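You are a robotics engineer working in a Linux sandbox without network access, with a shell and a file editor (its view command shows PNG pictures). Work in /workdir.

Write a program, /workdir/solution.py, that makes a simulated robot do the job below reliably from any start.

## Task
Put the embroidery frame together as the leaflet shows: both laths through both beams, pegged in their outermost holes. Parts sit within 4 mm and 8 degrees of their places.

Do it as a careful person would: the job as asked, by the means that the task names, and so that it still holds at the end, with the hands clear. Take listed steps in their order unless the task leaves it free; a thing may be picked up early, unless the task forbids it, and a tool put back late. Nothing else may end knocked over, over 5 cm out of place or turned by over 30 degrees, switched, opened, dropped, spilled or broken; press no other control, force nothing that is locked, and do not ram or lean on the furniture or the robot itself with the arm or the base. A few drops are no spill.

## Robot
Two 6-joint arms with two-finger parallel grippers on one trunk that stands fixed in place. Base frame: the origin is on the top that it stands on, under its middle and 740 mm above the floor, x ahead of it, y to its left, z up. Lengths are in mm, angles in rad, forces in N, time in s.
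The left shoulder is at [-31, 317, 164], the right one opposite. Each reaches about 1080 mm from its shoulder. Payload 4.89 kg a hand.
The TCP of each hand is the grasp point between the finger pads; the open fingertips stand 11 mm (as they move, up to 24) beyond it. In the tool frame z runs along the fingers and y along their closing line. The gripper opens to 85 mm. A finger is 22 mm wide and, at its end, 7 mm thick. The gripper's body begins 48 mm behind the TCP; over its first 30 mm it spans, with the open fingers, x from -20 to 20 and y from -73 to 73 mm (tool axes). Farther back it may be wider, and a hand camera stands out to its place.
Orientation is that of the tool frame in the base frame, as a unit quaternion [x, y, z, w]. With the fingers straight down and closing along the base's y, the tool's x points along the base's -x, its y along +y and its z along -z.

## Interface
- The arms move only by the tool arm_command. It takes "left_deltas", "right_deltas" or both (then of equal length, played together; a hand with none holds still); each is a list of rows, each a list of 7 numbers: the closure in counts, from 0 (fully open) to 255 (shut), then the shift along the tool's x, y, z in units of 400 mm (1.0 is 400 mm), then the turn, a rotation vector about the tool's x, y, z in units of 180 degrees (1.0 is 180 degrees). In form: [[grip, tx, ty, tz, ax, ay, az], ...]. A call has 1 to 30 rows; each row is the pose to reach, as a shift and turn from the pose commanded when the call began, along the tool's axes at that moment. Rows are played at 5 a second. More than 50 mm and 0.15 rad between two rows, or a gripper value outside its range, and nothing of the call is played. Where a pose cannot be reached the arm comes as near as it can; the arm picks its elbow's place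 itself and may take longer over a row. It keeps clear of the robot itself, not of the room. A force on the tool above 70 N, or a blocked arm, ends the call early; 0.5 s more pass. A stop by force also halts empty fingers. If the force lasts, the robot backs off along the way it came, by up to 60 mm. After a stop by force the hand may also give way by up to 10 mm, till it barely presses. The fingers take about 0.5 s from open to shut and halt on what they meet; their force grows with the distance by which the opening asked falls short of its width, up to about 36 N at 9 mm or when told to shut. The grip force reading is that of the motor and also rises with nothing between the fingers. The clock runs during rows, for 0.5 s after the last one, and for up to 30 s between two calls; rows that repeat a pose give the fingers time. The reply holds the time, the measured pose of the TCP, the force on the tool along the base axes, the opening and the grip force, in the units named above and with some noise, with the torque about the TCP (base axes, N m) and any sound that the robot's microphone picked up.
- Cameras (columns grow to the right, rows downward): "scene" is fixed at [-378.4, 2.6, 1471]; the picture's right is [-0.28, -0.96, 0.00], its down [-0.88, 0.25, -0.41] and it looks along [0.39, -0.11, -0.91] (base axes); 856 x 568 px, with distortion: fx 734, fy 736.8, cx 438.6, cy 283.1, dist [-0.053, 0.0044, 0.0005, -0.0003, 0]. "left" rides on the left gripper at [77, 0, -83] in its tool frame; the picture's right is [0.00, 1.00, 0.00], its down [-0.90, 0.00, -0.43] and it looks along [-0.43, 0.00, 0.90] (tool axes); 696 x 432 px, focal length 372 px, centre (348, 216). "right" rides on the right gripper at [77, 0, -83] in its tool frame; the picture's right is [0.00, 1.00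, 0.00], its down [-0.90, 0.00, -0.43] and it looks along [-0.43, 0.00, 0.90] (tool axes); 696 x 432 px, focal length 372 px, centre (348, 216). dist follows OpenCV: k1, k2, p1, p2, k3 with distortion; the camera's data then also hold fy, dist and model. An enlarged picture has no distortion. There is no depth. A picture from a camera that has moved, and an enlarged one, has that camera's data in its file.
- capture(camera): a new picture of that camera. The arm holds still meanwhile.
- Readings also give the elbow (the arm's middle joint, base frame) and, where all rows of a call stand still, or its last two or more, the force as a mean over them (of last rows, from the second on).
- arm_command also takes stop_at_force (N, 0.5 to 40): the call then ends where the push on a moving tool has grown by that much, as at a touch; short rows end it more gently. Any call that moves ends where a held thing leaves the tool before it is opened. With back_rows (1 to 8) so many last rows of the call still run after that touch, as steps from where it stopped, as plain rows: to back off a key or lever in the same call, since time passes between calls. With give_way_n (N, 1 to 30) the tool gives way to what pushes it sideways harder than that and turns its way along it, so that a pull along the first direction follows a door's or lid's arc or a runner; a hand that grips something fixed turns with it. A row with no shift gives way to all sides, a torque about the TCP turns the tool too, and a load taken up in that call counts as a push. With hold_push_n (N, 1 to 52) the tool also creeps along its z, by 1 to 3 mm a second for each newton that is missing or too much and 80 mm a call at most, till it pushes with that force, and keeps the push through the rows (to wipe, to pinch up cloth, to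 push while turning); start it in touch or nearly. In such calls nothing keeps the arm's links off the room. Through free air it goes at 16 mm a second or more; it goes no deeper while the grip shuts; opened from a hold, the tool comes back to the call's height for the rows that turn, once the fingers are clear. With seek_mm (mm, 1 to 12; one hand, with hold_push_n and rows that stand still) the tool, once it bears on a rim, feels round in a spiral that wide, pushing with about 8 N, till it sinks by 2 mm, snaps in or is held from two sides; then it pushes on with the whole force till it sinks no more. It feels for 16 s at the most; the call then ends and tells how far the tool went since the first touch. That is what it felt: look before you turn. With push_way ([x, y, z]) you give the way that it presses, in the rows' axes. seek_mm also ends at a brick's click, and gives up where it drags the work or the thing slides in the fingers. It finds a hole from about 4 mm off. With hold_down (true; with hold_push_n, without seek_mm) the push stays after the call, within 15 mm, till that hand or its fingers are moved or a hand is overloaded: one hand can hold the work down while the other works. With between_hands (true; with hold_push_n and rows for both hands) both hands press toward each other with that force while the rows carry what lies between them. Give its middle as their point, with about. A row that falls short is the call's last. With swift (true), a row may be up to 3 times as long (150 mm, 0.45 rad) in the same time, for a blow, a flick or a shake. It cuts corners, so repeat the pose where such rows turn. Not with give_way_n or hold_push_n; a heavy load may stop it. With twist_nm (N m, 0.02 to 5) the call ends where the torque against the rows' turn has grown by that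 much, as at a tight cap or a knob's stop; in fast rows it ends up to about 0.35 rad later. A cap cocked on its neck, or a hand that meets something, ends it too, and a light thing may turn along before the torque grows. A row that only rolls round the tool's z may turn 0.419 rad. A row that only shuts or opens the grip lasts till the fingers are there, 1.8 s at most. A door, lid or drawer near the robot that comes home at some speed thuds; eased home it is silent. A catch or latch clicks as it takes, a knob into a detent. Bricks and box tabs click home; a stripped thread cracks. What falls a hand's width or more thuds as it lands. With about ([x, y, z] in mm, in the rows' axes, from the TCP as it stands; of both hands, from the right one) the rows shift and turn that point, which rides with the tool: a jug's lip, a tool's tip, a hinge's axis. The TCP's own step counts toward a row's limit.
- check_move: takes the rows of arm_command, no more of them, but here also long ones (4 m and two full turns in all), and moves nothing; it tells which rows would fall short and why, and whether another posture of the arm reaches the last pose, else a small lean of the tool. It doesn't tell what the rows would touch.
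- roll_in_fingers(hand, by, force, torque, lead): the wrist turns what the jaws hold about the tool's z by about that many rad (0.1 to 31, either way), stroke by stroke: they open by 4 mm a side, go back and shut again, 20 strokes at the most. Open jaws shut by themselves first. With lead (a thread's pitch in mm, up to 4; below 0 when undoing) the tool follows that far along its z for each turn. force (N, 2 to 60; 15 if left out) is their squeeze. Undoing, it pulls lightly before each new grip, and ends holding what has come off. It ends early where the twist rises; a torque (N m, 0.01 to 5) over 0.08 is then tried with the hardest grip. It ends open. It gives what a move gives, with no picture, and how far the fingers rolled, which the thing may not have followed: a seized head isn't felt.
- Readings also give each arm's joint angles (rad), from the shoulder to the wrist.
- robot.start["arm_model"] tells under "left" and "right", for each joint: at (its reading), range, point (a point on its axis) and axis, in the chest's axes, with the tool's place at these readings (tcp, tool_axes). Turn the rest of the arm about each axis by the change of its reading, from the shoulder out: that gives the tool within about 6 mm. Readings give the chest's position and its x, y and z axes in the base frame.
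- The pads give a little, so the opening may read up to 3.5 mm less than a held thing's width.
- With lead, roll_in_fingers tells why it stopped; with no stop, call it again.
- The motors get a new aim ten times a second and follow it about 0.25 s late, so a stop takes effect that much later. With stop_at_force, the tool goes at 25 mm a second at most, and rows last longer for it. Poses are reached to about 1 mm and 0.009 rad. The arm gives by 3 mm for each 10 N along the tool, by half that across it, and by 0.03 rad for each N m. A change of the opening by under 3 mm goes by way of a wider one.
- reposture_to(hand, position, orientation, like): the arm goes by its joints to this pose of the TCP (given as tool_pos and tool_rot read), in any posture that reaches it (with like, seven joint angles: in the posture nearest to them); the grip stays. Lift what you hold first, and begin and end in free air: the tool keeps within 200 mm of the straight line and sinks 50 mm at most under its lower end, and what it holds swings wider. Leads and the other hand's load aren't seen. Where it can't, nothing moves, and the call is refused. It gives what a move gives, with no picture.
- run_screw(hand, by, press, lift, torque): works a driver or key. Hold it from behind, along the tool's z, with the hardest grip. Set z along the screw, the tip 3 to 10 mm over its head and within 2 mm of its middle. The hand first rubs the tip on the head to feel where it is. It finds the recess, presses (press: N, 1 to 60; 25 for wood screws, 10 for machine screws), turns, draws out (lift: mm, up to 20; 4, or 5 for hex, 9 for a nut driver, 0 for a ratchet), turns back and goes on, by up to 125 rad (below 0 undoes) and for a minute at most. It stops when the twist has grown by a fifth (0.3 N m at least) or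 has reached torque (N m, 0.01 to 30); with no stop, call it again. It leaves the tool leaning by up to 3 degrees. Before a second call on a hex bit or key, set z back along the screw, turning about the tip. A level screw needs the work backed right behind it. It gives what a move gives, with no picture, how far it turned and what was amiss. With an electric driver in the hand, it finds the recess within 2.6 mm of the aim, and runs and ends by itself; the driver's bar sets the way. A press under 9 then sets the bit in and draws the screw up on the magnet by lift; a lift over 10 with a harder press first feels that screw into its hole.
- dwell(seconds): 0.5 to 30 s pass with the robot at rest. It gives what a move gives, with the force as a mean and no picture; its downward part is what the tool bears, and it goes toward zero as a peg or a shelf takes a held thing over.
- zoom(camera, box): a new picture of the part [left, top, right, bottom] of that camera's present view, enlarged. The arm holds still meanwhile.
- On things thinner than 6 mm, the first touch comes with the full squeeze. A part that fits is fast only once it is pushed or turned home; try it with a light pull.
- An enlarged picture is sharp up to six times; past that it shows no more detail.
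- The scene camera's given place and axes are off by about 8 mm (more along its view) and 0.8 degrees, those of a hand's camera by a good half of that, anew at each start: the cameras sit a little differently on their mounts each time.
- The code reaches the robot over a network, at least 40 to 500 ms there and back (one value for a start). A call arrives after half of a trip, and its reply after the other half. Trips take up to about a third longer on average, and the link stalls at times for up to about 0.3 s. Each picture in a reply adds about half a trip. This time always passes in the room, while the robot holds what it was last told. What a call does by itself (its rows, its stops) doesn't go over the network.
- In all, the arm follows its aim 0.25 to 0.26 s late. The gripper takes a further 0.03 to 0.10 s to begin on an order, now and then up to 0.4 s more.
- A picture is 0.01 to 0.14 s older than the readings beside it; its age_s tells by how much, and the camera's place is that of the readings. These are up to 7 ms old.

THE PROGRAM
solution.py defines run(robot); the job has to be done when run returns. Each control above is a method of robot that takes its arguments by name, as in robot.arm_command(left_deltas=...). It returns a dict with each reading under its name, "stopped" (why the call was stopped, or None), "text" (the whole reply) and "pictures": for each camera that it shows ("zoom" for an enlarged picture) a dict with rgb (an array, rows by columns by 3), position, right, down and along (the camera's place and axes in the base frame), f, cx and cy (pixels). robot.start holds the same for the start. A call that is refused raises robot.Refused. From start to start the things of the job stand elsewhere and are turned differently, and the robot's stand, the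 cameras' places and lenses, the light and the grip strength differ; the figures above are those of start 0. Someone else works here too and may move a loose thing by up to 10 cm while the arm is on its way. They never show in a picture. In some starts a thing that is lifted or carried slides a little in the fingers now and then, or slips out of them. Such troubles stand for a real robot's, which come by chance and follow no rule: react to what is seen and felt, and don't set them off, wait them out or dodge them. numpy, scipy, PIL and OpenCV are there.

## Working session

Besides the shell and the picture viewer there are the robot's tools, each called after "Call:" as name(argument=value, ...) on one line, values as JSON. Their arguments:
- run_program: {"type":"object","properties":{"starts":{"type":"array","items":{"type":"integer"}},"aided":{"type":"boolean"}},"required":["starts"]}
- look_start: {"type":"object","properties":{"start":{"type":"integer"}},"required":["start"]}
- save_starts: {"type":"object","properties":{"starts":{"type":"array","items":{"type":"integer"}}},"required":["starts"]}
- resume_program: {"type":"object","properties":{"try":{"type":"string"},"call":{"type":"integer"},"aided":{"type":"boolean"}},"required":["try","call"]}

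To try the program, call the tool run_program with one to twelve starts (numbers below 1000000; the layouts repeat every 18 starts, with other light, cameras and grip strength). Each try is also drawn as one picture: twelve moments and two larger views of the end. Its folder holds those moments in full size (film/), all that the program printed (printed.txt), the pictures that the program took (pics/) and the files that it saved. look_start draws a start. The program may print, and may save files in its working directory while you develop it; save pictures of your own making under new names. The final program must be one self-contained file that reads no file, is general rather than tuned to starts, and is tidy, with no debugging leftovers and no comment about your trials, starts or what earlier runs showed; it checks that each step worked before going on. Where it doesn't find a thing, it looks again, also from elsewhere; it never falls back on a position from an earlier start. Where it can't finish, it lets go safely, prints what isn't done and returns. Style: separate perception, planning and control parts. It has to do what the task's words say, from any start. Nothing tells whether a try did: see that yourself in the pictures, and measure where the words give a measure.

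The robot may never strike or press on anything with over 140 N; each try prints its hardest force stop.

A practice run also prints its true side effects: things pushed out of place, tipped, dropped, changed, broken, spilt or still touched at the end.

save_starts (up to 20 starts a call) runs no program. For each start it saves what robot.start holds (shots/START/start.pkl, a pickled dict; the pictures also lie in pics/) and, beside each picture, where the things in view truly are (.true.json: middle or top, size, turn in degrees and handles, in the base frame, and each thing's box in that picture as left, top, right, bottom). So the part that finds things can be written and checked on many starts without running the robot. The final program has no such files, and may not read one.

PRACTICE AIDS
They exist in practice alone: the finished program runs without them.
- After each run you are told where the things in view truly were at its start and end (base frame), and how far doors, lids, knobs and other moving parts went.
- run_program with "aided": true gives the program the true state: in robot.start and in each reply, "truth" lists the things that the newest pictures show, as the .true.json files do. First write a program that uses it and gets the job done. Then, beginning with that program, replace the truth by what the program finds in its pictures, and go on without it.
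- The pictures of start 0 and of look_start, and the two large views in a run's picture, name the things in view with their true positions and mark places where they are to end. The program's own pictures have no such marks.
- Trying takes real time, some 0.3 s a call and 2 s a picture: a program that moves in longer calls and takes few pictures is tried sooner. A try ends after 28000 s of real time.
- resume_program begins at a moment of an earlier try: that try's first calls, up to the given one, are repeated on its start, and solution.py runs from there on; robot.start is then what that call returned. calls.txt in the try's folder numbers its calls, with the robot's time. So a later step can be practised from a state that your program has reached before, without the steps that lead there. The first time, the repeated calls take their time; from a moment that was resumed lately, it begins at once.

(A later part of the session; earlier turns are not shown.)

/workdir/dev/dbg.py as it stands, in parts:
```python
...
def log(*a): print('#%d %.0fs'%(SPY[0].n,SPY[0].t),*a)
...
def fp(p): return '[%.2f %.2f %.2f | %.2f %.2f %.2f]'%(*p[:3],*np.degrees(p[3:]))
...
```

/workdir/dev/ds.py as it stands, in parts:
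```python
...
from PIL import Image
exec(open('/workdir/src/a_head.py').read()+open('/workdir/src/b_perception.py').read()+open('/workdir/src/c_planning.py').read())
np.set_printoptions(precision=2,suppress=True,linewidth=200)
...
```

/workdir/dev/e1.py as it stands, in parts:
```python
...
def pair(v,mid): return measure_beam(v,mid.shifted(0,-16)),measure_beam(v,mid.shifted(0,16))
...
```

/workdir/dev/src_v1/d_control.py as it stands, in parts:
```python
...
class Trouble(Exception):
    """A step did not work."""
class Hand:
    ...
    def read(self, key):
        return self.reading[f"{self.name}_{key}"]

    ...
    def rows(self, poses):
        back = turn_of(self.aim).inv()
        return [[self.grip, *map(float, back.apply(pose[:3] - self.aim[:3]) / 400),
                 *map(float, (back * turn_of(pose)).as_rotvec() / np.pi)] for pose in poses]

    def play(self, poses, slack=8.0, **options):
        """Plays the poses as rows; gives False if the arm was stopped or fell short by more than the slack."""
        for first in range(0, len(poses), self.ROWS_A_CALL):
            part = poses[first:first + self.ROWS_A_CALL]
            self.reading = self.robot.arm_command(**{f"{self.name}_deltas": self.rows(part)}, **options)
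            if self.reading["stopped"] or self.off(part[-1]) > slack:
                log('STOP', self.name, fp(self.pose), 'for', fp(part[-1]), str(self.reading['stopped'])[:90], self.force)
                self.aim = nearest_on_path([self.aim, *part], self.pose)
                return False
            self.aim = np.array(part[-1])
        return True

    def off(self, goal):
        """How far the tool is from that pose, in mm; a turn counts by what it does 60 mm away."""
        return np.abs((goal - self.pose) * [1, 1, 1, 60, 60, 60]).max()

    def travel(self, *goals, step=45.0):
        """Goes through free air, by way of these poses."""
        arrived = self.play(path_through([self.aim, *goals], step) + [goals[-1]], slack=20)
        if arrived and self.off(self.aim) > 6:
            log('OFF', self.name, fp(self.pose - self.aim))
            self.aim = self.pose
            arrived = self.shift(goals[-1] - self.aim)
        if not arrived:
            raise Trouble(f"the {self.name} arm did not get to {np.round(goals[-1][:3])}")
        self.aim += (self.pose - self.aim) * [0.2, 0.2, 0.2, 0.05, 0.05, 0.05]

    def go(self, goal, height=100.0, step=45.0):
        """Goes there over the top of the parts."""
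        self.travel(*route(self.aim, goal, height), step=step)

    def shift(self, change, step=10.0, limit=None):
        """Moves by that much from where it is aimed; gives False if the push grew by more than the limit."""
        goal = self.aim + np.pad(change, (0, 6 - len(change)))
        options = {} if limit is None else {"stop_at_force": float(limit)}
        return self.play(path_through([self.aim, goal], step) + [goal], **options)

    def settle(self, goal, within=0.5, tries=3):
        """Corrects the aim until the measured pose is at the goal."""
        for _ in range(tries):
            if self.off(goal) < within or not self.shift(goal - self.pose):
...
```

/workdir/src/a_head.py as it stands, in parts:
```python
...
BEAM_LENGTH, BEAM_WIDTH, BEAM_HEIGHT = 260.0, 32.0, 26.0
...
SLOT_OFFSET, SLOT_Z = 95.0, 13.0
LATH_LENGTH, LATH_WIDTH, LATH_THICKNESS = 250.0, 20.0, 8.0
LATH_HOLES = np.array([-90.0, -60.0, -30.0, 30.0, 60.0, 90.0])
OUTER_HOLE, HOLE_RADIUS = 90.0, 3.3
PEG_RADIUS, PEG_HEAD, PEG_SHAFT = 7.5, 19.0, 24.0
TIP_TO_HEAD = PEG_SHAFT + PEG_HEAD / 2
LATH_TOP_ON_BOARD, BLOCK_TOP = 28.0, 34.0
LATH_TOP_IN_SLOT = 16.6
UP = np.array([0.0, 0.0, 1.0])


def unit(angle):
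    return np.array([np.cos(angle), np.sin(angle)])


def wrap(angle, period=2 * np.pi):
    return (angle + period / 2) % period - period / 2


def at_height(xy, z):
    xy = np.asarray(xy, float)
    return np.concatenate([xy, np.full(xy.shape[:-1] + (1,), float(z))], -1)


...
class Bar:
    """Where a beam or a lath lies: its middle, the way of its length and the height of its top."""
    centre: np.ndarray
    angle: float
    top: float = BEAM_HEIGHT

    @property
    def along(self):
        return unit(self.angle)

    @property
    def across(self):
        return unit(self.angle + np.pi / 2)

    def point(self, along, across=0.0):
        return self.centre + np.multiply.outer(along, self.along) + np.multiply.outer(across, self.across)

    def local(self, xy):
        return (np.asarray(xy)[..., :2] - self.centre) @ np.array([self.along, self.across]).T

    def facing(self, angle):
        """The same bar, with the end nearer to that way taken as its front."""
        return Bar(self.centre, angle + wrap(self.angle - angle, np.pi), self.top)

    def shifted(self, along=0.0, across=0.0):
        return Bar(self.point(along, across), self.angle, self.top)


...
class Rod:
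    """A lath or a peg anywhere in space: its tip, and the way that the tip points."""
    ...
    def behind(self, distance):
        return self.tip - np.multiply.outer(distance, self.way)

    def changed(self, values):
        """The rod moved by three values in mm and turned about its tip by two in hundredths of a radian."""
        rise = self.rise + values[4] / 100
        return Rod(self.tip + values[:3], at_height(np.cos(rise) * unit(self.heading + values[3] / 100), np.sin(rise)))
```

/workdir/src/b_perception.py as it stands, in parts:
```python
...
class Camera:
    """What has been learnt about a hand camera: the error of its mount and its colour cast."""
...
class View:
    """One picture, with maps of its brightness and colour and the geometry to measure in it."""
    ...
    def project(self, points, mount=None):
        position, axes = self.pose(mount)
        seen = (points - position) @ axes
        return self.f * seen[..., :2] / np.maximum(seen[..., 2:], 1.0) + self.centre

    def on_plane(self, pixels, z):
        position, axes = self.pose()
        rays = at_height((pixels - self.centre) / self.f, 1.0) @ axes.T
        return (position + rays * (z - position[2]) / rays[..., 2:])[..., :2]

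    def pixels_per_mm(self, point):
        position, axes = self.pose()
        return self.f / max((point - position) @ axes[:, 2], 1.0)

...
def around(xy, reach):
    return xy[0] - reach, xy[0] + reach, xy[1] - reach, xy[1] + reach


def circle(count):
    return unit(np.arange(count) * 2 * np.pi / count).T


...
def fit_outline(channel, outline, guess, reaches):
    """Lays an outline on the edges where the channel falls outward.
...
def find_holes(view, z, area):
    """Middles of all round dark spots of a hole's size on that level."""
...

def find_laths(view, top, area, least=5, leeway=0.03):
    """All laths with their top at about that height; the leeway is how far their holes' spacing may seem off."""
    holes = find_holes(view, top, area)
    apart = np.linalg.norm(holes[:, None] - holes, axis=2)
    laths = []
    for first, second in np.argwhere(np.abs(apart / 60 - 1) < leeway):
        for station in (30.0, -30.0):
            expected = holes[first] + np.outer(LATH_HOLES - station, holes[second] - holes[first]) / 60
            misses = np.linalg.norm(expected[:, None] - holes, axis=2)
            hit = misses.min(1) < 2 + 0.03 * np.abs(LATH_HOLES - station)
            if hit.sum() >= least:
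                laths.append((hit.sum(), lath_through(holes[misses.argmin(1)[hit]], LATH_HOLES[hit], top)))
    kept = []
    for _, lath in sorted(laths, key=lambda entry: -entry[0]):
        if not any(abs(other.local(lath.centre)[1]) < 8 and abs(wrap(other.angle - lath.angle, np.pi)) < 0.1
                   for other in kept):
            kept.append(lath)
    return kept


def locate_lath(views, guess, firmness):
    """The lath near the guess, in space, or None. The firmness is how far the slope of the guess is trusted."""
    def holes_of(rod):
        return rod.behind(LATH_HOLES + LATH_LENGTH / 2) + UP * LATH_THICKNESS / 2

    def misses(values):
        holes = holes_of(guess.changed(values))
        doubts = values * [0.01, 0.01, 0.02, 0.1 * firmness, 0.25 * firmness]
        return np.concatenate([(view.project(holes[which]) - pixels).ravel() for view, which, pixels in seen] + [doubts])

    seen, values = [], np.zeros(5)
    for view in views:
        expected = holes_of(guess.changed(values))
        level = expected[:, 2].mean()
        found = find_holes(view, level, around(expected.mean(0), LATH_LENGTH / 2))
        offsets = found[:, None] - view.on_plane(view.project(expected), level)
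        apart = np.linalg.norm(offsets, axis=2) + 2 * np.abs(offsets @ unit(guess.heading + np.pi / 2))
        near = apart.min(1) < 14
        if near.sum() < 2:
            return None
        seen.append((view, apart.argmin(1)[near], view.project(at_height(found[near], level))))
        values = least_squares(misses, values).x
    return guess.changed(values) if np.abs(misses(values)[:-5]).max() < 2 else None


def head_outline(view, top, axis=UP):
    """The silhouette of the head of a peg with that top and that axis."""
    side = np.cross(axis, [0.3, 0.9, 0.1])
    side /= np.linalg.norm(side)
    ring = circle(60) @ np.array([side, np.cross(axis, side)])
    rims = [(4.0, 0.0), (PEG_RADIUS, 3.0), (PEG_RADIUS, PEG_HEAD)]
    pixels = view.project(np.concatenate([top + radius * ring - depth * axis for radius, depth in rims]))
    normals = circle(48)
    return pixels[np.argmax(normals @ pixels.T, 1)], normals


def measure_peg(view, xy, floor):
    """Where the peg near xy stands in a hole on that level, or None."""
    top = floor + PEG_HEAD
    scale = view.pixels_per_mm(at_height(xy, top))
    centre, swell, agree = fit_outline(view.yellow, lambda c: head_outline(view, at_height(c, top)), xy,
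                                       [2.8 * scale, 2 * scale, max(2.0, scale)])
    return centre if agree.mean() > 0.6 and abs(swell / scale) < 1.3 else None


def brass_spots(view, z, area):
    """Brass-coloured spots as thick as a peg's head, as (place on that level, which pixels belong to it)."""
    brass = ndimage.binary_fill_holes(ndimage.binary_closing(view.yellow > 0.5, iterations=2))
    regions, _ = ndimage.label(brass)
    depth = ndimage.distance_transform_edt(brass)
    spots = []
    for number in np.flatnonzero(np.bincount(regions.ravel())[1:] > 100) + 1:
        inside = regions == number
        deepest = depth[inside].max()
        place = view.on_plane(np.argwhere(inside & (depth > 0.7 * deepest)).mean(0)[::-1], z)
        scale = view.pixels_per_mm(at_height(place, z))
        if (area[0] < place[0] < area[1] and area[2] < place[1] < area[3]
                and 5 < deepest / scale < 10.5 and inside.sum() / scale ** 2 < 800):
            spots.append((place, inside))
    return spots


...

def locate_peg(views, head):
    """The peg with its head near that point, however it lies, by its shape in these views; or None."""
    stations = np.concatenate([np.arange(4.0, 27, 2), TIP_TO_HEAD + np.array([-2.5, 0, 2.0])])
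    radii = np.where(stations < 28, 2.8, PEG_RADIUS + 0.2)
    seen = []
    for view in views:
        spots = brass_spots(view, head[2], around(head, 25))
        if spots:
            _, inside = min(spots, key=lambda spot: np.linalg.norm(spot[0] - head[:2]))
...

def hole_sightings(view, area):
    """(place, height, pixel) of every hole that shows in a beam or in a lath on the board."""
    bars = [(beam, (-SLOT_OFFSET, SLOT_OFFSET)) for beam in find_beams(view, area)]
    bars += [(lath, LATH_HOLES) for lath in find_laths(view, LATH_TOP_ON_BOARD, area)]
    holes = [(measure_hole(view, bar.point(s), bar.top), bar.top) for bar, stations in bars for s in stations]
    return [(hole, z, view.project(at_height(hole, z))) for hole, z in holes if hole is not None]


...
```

```bash
cd /workdir; python - <<'E'
a=open('src/a_head.py').read()
a=a.replace("LATH_TOP_IN_SLOT = 16.6\n","LATH_TOP_IN_SLOT = 16.6\nPEG_PLACES, LATH_PLACES = np.array([-75.0, -25.0, 25.0, 75.0]), (58.0, 110.0)\n")
a=a.replace('''    """Where a beam or a lath lies: its middle, the way of its length and the height of its top."""''','''    """Where a long, level thing lies: its middle, the way of its length and the height of its top."""''')
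a=a.replace('''    def changed(self''','''    def facing(self, angle):
        """The same lath, with the end nearer to that way taken as its tip."""
        return self if self.way[:2] @ unit(angle) > 0 else Rod(self.behind(LATH_LENGTH), -self.way)

    def changed(self''')
open('src/a_head.py','w').write(a)

b=open('src/b_perception.py').read()
i=b.index("def locate_lath("); j=b.index("def head_outline(")
b=b[:i]+'''def locate_lath(view, guess, firmness=1.0):
    """The lath near the guess, in space, or None. The firmness is how far the guess's direction is trusted."""
    def holes_of(values):
        return guess.changed(values).behind(LATH_HOLES + LATH_LENGTH / 2) + UP * LATH_THICKNESS / 2

    expected = holes_of(np.zeros(5))
    level = expected[:, 2].mean()
    found = find_holes(view, level, around(expected.mean(0), LATH_LENGTH / 2))
    offsets = found[:, None] - view.on_plane(view.project(expected), level)
    apart = np.linalg.norm(offsets, axis=2) + 2 * np.abs(offsets @ unit(guess.heading + np.pi / 2))
    near = apart.min(1) < 14
    if near.sum() < 2:
        return None
    pixels, which = view.project(at_height(found[near], level)), apart.argmin(1)[near]
    doubt = np.array([0.01, 0.01, 0.02, 0.1 * firmness, 0.25 * firmness])
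    fit = least_squares(lambda v: np.append(view.project(holes_of(v)[which]) - pixels, doubt * v), np.zeros(5))
    return guess.changed(fit.x) if np.abs(fit.fun[:-5]).max() < 1.8 else None


def locate_laths(view, area):
    """All laths that show their holes, however high and at whatever slope they lie."""
    laths = [locate_lath(view, Rod.of(lath), 0.1) for lath in find_laths(view, 18.0, area, 4, 0.12)]
    return [lath for lath in laths if lath is not None]


'''+b[j:]
b=b.replace('''def head_outline(view, top, axis=UP):
    """The silhouette of the head of a peg with that top and that axis."""
    side = np.cross(axis, [0.3, 0.9, 0.1])
    side /= np.linalg.norm(side)
    ring = circle(60) @ np.array([side, np.cross(axis, side)])
    rims = [(4.0, 0.0), (PEG_RADIUS, 3.0), (PEG_RADIUS, PEG_HEAD)]
    pixels = view.project(np.concatenate([top + radius * ring - depth * axis for radius, depth in rims]))
''','''def head_outline(view, xy, floor):
    """The silhouette of the head of an upright peg that rests on that level."""
    rims = [(PEG_RADIUS, 0.0), (PEG_RADIUS, PEG_HEAD - 3), (4.0, PEG_HEAD)]
    pixels = view.project(np.concatenate([at_height(xy + r * circle(60), floor + z) for r, z in rims]))
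''')
b=b.replace('''    top = floor + PEG_HEAD
    scale = view.pixels_per_mm(at_height(xy, top))
    centre, swell, agree = fit_outline(view.yellow, lambda c: head_outline(view, at_height(c, top)), xy,''','''    scale = view.pixels_per_mm(at_height(xy, floor + PEG_HEAD))
    centre, swell, agree = fit_outline(view.yellow, lambda c: head_outline(view, c, floor), xy,''')
b=b.replace('''def brass_spots(view, z, area):
    """Brass-coloured spots as thick as a peg's head, as (place on that level, which pixels belong to it)."""''','''def brass_spots(view, z, area, known=()):
    """Brass-coloured spots as thick as a peg's head, but for the known heads: (place on that level, its pixels)."""''')
b=b.replace('''        if (area[0] < place[0] < area[1] and area[2] < place[1] < area[3]
                and 5 < deepest / scale < 10.5 and inside.sum() / scale ** 2 < 800):
''','''        sized = 5 < deepest / scale < 10.5 and inside.sum() / scale ** 2 < 800
        new = all(np.linalg.norm(view.on_plane(view.project(head), z) - place) > 12 for head in known)
        if sized and new and area[0] < place[0] < area[1] and area[2] < place[1] < area[3]:
''')
i=b.index("def locate_peg("); j=b.index("def hole_sightings(")
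b=b[:i]+'''def locate_peg(views, near, known):
    """The peg near that place that is none of the known ones, however it lies, by its shape in the views; or None."""
    stations = np.concatenate([np.arange(4.0, 27, 2), TIP_TO_HEAD + np.array([-2.5, 0, 2.0])])
    radii = np.where(stations < 28, 2.8, PEG_RADIUS + 0.2)
    seen, rays = [], []
    for view in views:
        spots = brass_spots(view, PEG_RADIUS, around(near, 45), known)
        if spots:
            place, inside = min(spots, key=lambda spot: np.linalg.norm(spot[0] - near))
            pixels = np.argwhere(ndimage.binary_dilation(inside, iterations=10)[::2, ::2]) * 2
            seen.append((view, pixels[:, ::-1], inside[tuple(pixels.T)]))
            middle = view.project(at_height(place, PEG_RADIUS))
            rays.append([at_height(view.on_plane(middle, z), z) for z in range(6, 56, 2)])
    if len(seen) < 2:
        return None
    head = np.mean(rays, 0)[np.argmin(np.var(rays, 0).sum(1))]

    def peg_of(values):
        way = values[3:] / np.linalg.norm(values[3:])
        return Rod(values[:3] + TIP_TO_HEAD * way, way)

    def misses(values, blur):
        parts = []
        for view, pixels, inside in seen:
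            apart = np.linalg.norm(pixels[:, None] - view.project(peg_of(values).behind(stations)), axis=2)
            outside = (apart / view.pixels_per_mm(head) - radii).min(1)
            parts.append(0.5 - 0.5 * np.tanh(outside / blur) - inside)
        return np.concatenate(parts + [[np.linalg.norm(values[3:]) / TIP_TO_HEAD - 1]])

    ways = [UP, -UP, *at_height(circle(6), 0.2)]
    fits = [least_squares(misses, [*head, *TIP_TO_HEAD * way], args=(3.0,), max_nfev=15) for way in ways]
    fit = least_squares(misses, min(fits, key=lambda fit: fit.cost).x, args=(0.8,), max_nfev=20)
    wrong = (np.abs(fit.fun) > 0.5).sum() / sum(inside.sum() for _, _, inside in seen)
    log('peg fit', round(wrong, 2), len(seen))
    return peg_of(fit.x) if wrong < 0.5 else None


'''+b[j:]
b=b.replace("least=5, leeway=0.03","least=5, leeway=0.05")
open('src/b_perception.py','w').write(b)
E
cat > src/c_planning.py <<'E'
# ------------------------------------------------------------------ planning

# A pose of the tool is x, y, z, yaw, lean, roll. With no turn the fingers point down and close
# along y, and the camera is on the -x side; a lean tips the wrist away from the camera's side.
YAW, LEAN = 3, 4
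FINGERS_DOWN = Rotation.from_euler("y", np.pi)
FINGER_GAPS = (0.0, 8.6, 18.5, 28.6, 38.5, 52.4, 65.1, 85.0)
FINGER_COUNTS = (255, 230, 200, 170, 140, 100, 60, 0)
FINGER_LENGTHS = (23.8, 24.3, 24.2, 23.6, 22.6, 20.7, 17.6, 11.2)
FINGER_WIDTH = 22.0
CAMERA_PLACE, CAMERA_AXIS = np.array([77.0, 0.0, -83.0]), np.array([-0.43, 0.0, 0.90])


def pose_at(x, y, z, yaw, lean=0.0):
    """A pose from a place in mm and turns in degrees."""
    return np.array([x, y, z, np.radians(yaw), np.radians(lean), 0.0])


def turn_of(pose):
    return Rotation.from_euler("z", pose[YAW]) * FINGERS_DOWN * Rotation.from_euler("YX", pose[LEAN:])


def pose_from(position, quaternion, near_yaw):
    yaw, lean, roll = (Rotation.from_quat(quaternion) * FINGERS_DOWN.inv()).as_euler("ZYX")
    return np.array([*position, near_yaw + wrap(yaw - near_yaw), lean, -roll])


def raised(pose, by):
    return pose + [0, 0, by, 0, 0, 0]


def moved(pose, by):
    return pose + np.pad(by, (0, 6 - len(by)))


def view_pose(xy, z, distance, yaw, lean):
    """The pose from which the hand's camera looks at that point; yaw and lean in degrees."""
    pose = pose_at(*xy, z, yaw, lean)
    return moved(pose, -turn_of(pose).apply(CAMERA_PLACE + distance * CAMERA_AXIS))


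def grasp_pose(xy, tip_z, yaw, lean, gap):
    """The pose that puts the ends of the fingers, at that gap, over xy with their lowest corner at tip_z."""
    pose = np.array([*xy, tip_z + abs(np.sin(lean)) * FINGER_WIDTH / 2, yaw, lean, 0.0])
    return moved(pose, -turn_of(pose).apply([0, 0, np.interp(gap, FINGER_GAPS, FINGER_LENGTHS)]))


# The work is done on the free table between the robot's mast, the feet of its arms and the leaflet.
TABLE, BOARD_SIDE, PEG_GROUND = (-100, 340, -340, 380), (-100, 340, -380, -60), (-90, 330, -380, 420)
MAST_BERTH = 140.0
PAIRING_PLACE = Bar(np.array([100.0, 157.0]), 0.0)
PEGGING_PLACE = Bar(np.array([137.0, 260.0]), 0.0)
OPEN_PLACE = np.array([170.0, -40.0])
RIGHT_WAY_IN = [pose_at(400, -420, 350, 45), pose_at(280, -150, 350, 90)]
RIGHT_ASIDE = pose_at(180, -120, 160, 0, 25)
LEFT_WAY_OUT = [pose_at(100, 150, 350, -90), pose_at(-60, 140, 350, -90), pose_at(-300, 250, 350, -90)]
SURVEY = [pose_at(190, -120, 260, 180, 5), pose_at(150, -100, 180, 90, 35), pose_at(120, -130, 90, 90, 15),
          pose_at(140, -170, 130, 0, 25), pose_at(150, -90, 200, 0, 25), pose_at(180, 100, 330, 0, 15),
          pose_at(150, 200, 200, 0, 25)]
BEAM_VIEWS = [pose_at(210, 200, 230, 0, 25), pose_at(150, 200, 200, 0, 25), pose_at(200, 120, 300, 0, 25),
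              pose_at(150, 120, 220, -45, 30), pose_at(200, 220, 200, 45, 30), pose_at(140, 200, 260, 0, 35)]
LATH_VIEWS = [pose_at(160, -190, 150, 0, 25), pose_at(190, -150, 220, 0, 30), pose_at(150, -100, 180, 90, 35)]
PEG_VIEWS = [pose_at(120, -235, 130, 90, 32), pose_at(150, -200, 170, 90, 35), pose_at(70, -200, 150, 90, 35)]
OVERVIEWS = [view_pose(xy, 0, 310, yaw, 25) for xy, yaw in (
    ((160, -110), 0), ((160, 30), 0), ((150, 190), 0), ((200, 0), -90), ((190, 220), -90), ((190, -170), 90),
    ((90, 150), -45), ((90, -150), 45), ((100, 280), 0))]
THREADED_DEPTH = 1.5 * BEAM_WIDTH + LATH_LENGTH / 2 - OUTER_HOLE
LATH_CARRY_TOP, PEG_CARRY_HEIGHT = 63.0, 95.0


@dataclass
class Threading:
    """How one lath goes in, while the left hand holds the two beams side by side at the place.

    hold_at is where along the beams the left hand holds, reach how far from its tip the right hand takes
    the lath, stroke how deep the first push goes. The lath comes by way of the (x, y, angle) of way_round.
    """
    side: int
    place: Bar
    hold_at: float
    hold_lean: float
    reach: float
    lean: float
    stroke: float
    way_round: list
    peg_yaw: float

    def lath_in(self, pair, depth):
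        """The lath with its tip that deep in the slot."""
        centre = pair.point(self.side * SLOT_OFFSET, depth - BEAM_WIDTH - LATH_LENGTH / 2)
        return Bar(centre, pair.angle - np.pi / 2, LATH_TOP_IN_SLOT)

    def depth_of(self, pair, lath):
        """How deep that lath is in the slot, or None if it is not in it."""
        tip = lath.facing(pair.angle + np.pi / 2).tip
        along, across = pair.local(tip)
        inside = abs(along - self.side * SLOT_OFFSET) < 6 and abs(tip[2] - SLOT_Z) < 7 and across > 2 - BEAM_WIDTH
        return across + BEAM_WIDTH if inside else None

    def carry_places(self):
        return [Bar(np.array([x, y], float), np.radians(angle), LATH_CARRY_TOP) for x, y, angle in self.way_round]


# Beside the mast the hand has room for short strokes only.
THREADINGS = [Threading(1, Bar(np.array([97.0, 167.0]), 0.0), -10, 10, 125, 30, 90, [(160, -104, -29)], -90),
              Threading(-1, Bar(np.array([121.0, 243.0]), np.radians(10)), 60, 26, 78, 28, 42,
                        [(175, -105, -45), (136, 25, -80)], -30)]


def path_through(poses, step):
    """Rows along straight legs between the poses, at most step mm and a matching turn apart."""
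    rows = []
    for start, end in zip(poses, poses[1:]):
        change = end - start
        turn = np.linalg.norm(change[YAW:]) / min(0.13, 0.004 * step)
        count = max(1, int(np.ceil(max(np.linalg.norm(change[:3]) / step, turn))))
        rows += [start + change * k / count for k in range(1, count + 1)]
    return rows


def nearest_on_path(poses, pose):
    """The pose on the path that is nearest to this one, or this one if it is well off the path."""
    fine = np.concatenate([np.linspace(start, end, 60) for start, end in zip(poses, poses[1:])])
    apart = np.linalg.norm((fine - pose) * [1, 1, 1, 20, 20, 20], axis=1)
    return fine[np.argmin(apart)] if apart.min() < 6 else pose


def route(start, goal, height):
    """Poses that lead up to that height, round the front of the mast and down to the goal."""
    first, last = (raised(pose, max(0.0, height - pose[2])) for pose in (start, goal))
    line = np.linspace(first, last, 50)
    nearest = line[np.argmin(np.linalg.norm(line[:, :2], axis=1))]
    ends = min(np.linalg.norm(first[:2]), np.linalg.norm(last[:2]))
    if np.linalg.norm(nearest[:2]) >= min(MAST_BERTH, ends - 3):
        return [first, last, goal]
    return [first, np.array([MAST_BERTH + 25, 0, *nearest[2:]]), last, goal]


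def carried(pose, bar, goal):
    """The pose that takes a bar, held in this pose, to the goal."""
    return moved(pose, [*goal.point(*bar.local(pose)) - pose[:2], goal.top - bar.top, goal.angle - bar.angle])


def middle_of(first, second):
    return Bar((first.centre + second.centre) / 2, (first.angle + second.angle) / 2, first.top)


def lies_at(bar, goal, within):
    """Whether both ends of the bar are that near to the ends of the goal."""
    ends = np.array([-BEAM_LENGTH, BEAM_LENGTH]) / 2
    return np.linalg.norm(bar.point(ends) - goal.point(ends), axis=1).max() < within


def sag_in_slot(depth):
    """By how much the tip of a loose lath points up, when it is that deep in the slots."""
    return 1.1 / np.clip(depth - 10, 30, 2 * BEAM_WIDTH)


@dataclass
class Grasp:
    """How a thing sits in the hand: its tip in the tool's frame, and the lean at which it is level or upright."""
    tip: np.ndarray
    lean: float

    @classmethod
    def of(cls, pose, tip, tilt=0.0):
        return cls(turn_of(pose).inv().apply(tip - pose[:3]), pose[LEAN] - tilt)

    def tip_at(self, pose):
        return pose[:3] + turn_of(pose).apply(self.tip)

    def lath_at(self, pose):
        return Rod(self.tip_at(pose), turn_of(pose).apply([np.cos(self.lean), 0, np.sin(self.lean)]))

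    def pose_for(self, tip, yaw):
        pose = np.array([0, 0, 0, yaw, self.lean, 0.0])
        return moved(pose, tip - self.tip_at(pose))

    def pose_for_lath(self, lath):
        return self.pose_for(Rod.of(lath).tip, lath.angle)


def beam_grips(beam, other):
    """Poses that take a beam where the other leaves room for the fingers, the nearest to its middle first."""
    for station in sorted(np.arange(-115.0, 116, 15), key=lambda s: abs(s + 9)):
        fingers = np.array([beam.point(station + s, t) for s in (-13, 13) for t in (-38, -24, 24, 38)])
        if not (np.abs(other.local(fingers)) < [BEAM_LENGTH / 2 + 1, BEAM_WIDTH / 2 + 1]).all(1).any():
            for lean in (0, 25):
                yield grasp_pose(beam.point(station), 8, beam.angle, np.radians(lean), BEAM_WIDTH)


def lath_grip(lath, reach, lean):
    """The pose that takes a lath that far from its tip, with that lean in degrees."""
    spot = lath.behind(reach)
    return grasp_pose(spot[:2], max(1.2, spot[2] - 10), wrap(lath.heading + np.pi), np.radians(lean), LATH_WIDTH)


def ways_to_rack(lath, threading, place, misses):
    """Ways that take a fallen lath and bring it to its place on the board; after a miss, others come first."""
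    for reach in np.roll([125, 95, 155, 70, 180, 50], -misses):
        for rod in (lath.facing(2.4), lath.facing(2.4 - np.pi)):
            for lean in (0, 20, 30):
                grip, middle = lath_grip(rod, reach, lean), rod.behind(LATH_LENGTH / 2)
                places = [Bar(middle[:2], grip[YAW], LATH_CARRY_TOP)]
                places += [bar for bar in threading.carry_places()[::-1] if bar.centre[1] < middle[1]]
                for bar in places[1:] + [Bar(place.centre, place.angle, LATH_CARRY_TOP), place]:
                    places.append(bar.facing(places[-1].angle))
                grasp = Grasp.of(grip, rod.tip, rod.rise)
                yield [grip, *map(grasp.pose_for_lath, places)]


def peg_grip(peg, yaw, lean, offset=0.0):
    """The pose that takes a peg by its head, or that far toward the wrist from it; the lean is in degrees."""
    head, lean = peg.behind(TIP_TO_HEAD), np.radians(lean)
    xy = head[:2] + (offset - np.sin(lean) * FINGER_WIDTH / 2) * unit(yaw)
    return grasp_pose(xy, max(1.2, head[2] - 7), wrap(yaw), lean, 2 * PEG_RADIUS)


def lies_ready(peg):
    """Whether a peg lies flat on the open place, turned so that the hand can set it upright."""
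    head = peg.behind(TIP_TO_HEAD)
    return (np.linalg.norm(head[:2] - OPEN_PLACE) < 70 and head[2] < 11 and abs(peg.rise) < 0.25
            and abs(wrap(peg.heading - np.pi / 2)) < 0.45)


def fallen_peg_grips(peg, misses):
    """How wide to open for a fallen peg, and poses that take it. After a miss the fingers come down elsewhere."""
    crosswise, offset = [(True, 0), (True, 6), (True, -7), (False, 5), (False, -5)][misses % 5]
    steep = abs(peg.rise) > 1.25
    heading = (-0.5 if steep else peg.heading) + (0 if crosswise else np.pi / 2)
    ends_on = not (crosswise or steep)
    held = Rod(peg.tip + 12 * peg.way, peg.way) if ends_on else peg
    yaws = sorted([heading, heading + np.pi], key=lambda yaw: abs(wrap(yaw + 0.3)))
    leans = (30, 0) if steep and peg.rise < 0 else (0, 30)
    grips = [peg_grip(held, yaw, lean, offset * np.cos(yaw - heading)) for lean in leans for yaw in yaws]
    return 54 if ends_on else 25, grips


def laying_pose(grip, peg):
    """The pose over the open place that lays the peg, held in that pose, level with its tip to the left."""
    lean = grip[LEAN] + peg.rise * np.cos(peg.heading - grip[YAW])
    return np.array([*OPEN_PLACE, 75, wrap(grip[YAW] + np.pi / 2 - peg.heading), np.clip(lean, -0.55, 0.8), 0])


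E
python - <<'E'
d=open('/workdir/src/d_control.py').read()
i=d.index("    def play("); 
d=d[:i]+'''    def play(self, poses, slack=8.0, **options):
        """Plays the poses as rows; gives False if the arm was stopped or fell short by more than the slack."""
        for first in range(0, len(poses), self.ROWS_A_CALL):
            part = poses[first:first + self.ROWS_A_CALL]
            self.reading = self.robot.arm_command(**self.rows(part), **options)
            if self.reading["stopped"] or self.off(part[-1]) > slack:
                log('STOP', self.name, fp(self.pose), 'for', fp(part[-1]), str(self.reading['stopped'])[16:75], self.force)
                self.aim = nearest_on_path([self.aim, *part], self.pose)
                return False
            self.aim = np.array(part[-1])
        return True

    def can_reach(self, *poses):
        return "every row is in reach" in self.robot.check_move(**self.rows(poses))["text"]

    def off(self, goal):
        """How far the tool is from that pose, in mm; a turn counts by what it does 60 mm away."""
        return np.abs((goal - self.pose) * [1, 1, 1, 60, 60, 60]).max()

    def travel(self, *goals, step=45.0):
        """Goes through free air, by way of these poses."""
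        arrived = self.play(path_through([self.aim, *goals], step) + [goals[-1]], slack=20)
        if arrived and self.off(self.aim) > 6:
            log('OFF', self.name, fp(self.pose - self.aim))
            self.aim = self.pose
            arrived = self.shift(goals[-1] - self.aim)
        if not arrived:
            raise Trouble(self.reading["stopped"] or f"the {self.name} arm does not reach {np.round(goals[-1][:3])}")
        self.aim += (self.pose - self.aim) * [0.2, 0.2, 0.2, 0.05, 0.05, 0.05]

    def go(self, goal, height=100.0, step=45.0):
        """Goes there over the top of the parts."""
        self.travel(*route(self.aim, goal, height), step=step)

    def shift(self, change, step=10.0, limit=None):
        """Moves by that much from where it is aimed; gives False if the push grew by more than the limit."""
        goal = moved(self.aim, change)
        options = {} if limit is None else {"stop_at_force": float(limit)}
        return self.play(path_through([self.aim, goal], step) + [goal], **options)

    def settle(self, goal, within=0.5, tries=3):
        """Corrects the aim until the measured pose is at the goal."""
        for _ in range(tries):
            if self.off(goal) < within or not self.shift(goal - self.pose):
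                break
        return self.off(goal)

    def lower_to(self, goal, within=0.8, short=2.0):
        """Comes straight down to the pose, feeling for anything in the way; it may end that much short."""
        self.settle(raised(goal, self.pose[2] - goal[2]), 1.0, 2)
        if not self.shift([0, 0, goal[2] - self.pose[2]], limit=5):
            if self.pose[2] > goal[2] + short:
                raise Trouble(f"the {self.name} hand met something on its way down")
            goal = raised(goal, max(0.0, self.pose[2] - goal[2] + 0.7))
        if self.settle(goal, within, 2) > 3:
            raise Trouble(f"the {self.name} hand did not come down to its place")

    def touch(self, goal, force):
        """Comes down on what should lie under the fingers at that pose; gives how much higher it is met."""
        self.settle(raised(goal, 6), 0.8, 2)
        self.shift([0, 0, -11], step=1.5, limit=force)
        return self.pose[2] - goal[2]

    def set_gap(self, gap):
        """Opens or shuts the fingers; 0 grips as hard as they can."""
        grip = int(round(np.interp(gap, FINGER_GAPS, FINGER_COUNTS)))
        if grip != self.grip:
            self.grip = grip
            self.play([self.aim] * 3)

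    def take(self, width):
        """Grips hard, and checks that a thing of that width is between the fingers."""
        self.set_gap(0)
        self.check_hold(width)

    def check_hold(self, width):
        if not -3.5 < self.gap - width < 2.5:
            raise Trouble(f"the {self.name} fingers are {self.gap:.0f} mm apart, not {width:.0f} mm")

    def leave(self, gap, rise=45.0):
        """Lets go and draws the fingers up."""
        self.set_gap(gap)
        self.shift([0, 0, rise], step=20)

    def set_down(self):
        """Lowers whatever it holds until that rests, lets go and rises clear of it."""
        if self.grip == FINGER_COUNTS[0] and self.gap > 4:
            self.shift([0, 0, min(0.0, 15 - self.pose[2])], step=4, limit=3)
            self.set_gap(self.gap + 12)
        self.shift([0, 0, max(0.0, 100 - self.pose[2])], step=20)

    def look(self):
        picture = self.robot.capture(camera=self.name)["pictures"][self.name]
        self.camera = self.camera or Camera(picture, self.pose[:3])
        return View(picture, self.camera, self.pose[:3])


'''
d=d.replace('''        return [[self.grip, *map(float, back.apply(pose[:3] - self.aim[:3]) / 400),
                 *map(float, (back * turn_of(pose)).as_rotvec() / np.pi)] for pose in poses]
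''','''        rows = [[self.grip, *map(float, back.apply(pose[:3] - self.aim[:3]) / 400),
                 *map(float, (back * turn_of(pose)).as_rotvec() / np.pi)] for pose in poses]
        return {f"{self.name}_deltas": rows}
''')
open('/workdir/src/d_control.py','w').write(d)
p=open('/workdir/src/c_planning.py').read()
p=p.replace('''                places = [Bar(middle[:2], grip[YAW], LATH_CARRY_TOP)]
                places += [bar for bar in threading.carry_places()[::-1] if bar.centre[1] < middle[1]]
                for bar in places[1:] + [Bar(place.centre, place.angle, LATH_CARRY_TOP), place]:
''','''                places = [Bar(middle[:2], grip[YAW], LATH_CARRY_TOP)]
                ahead = [bar for bar in threading.carry_places()[::-1] if bar.centre[1] < middle[1]]
                for bar in ahead + [Bar(place.centre, place.angle, LATH_CARRY_TOP), place]:
''')
open('/workdir/src/c_planning.py','w').write(p)
E
```

```text
(no output)
```

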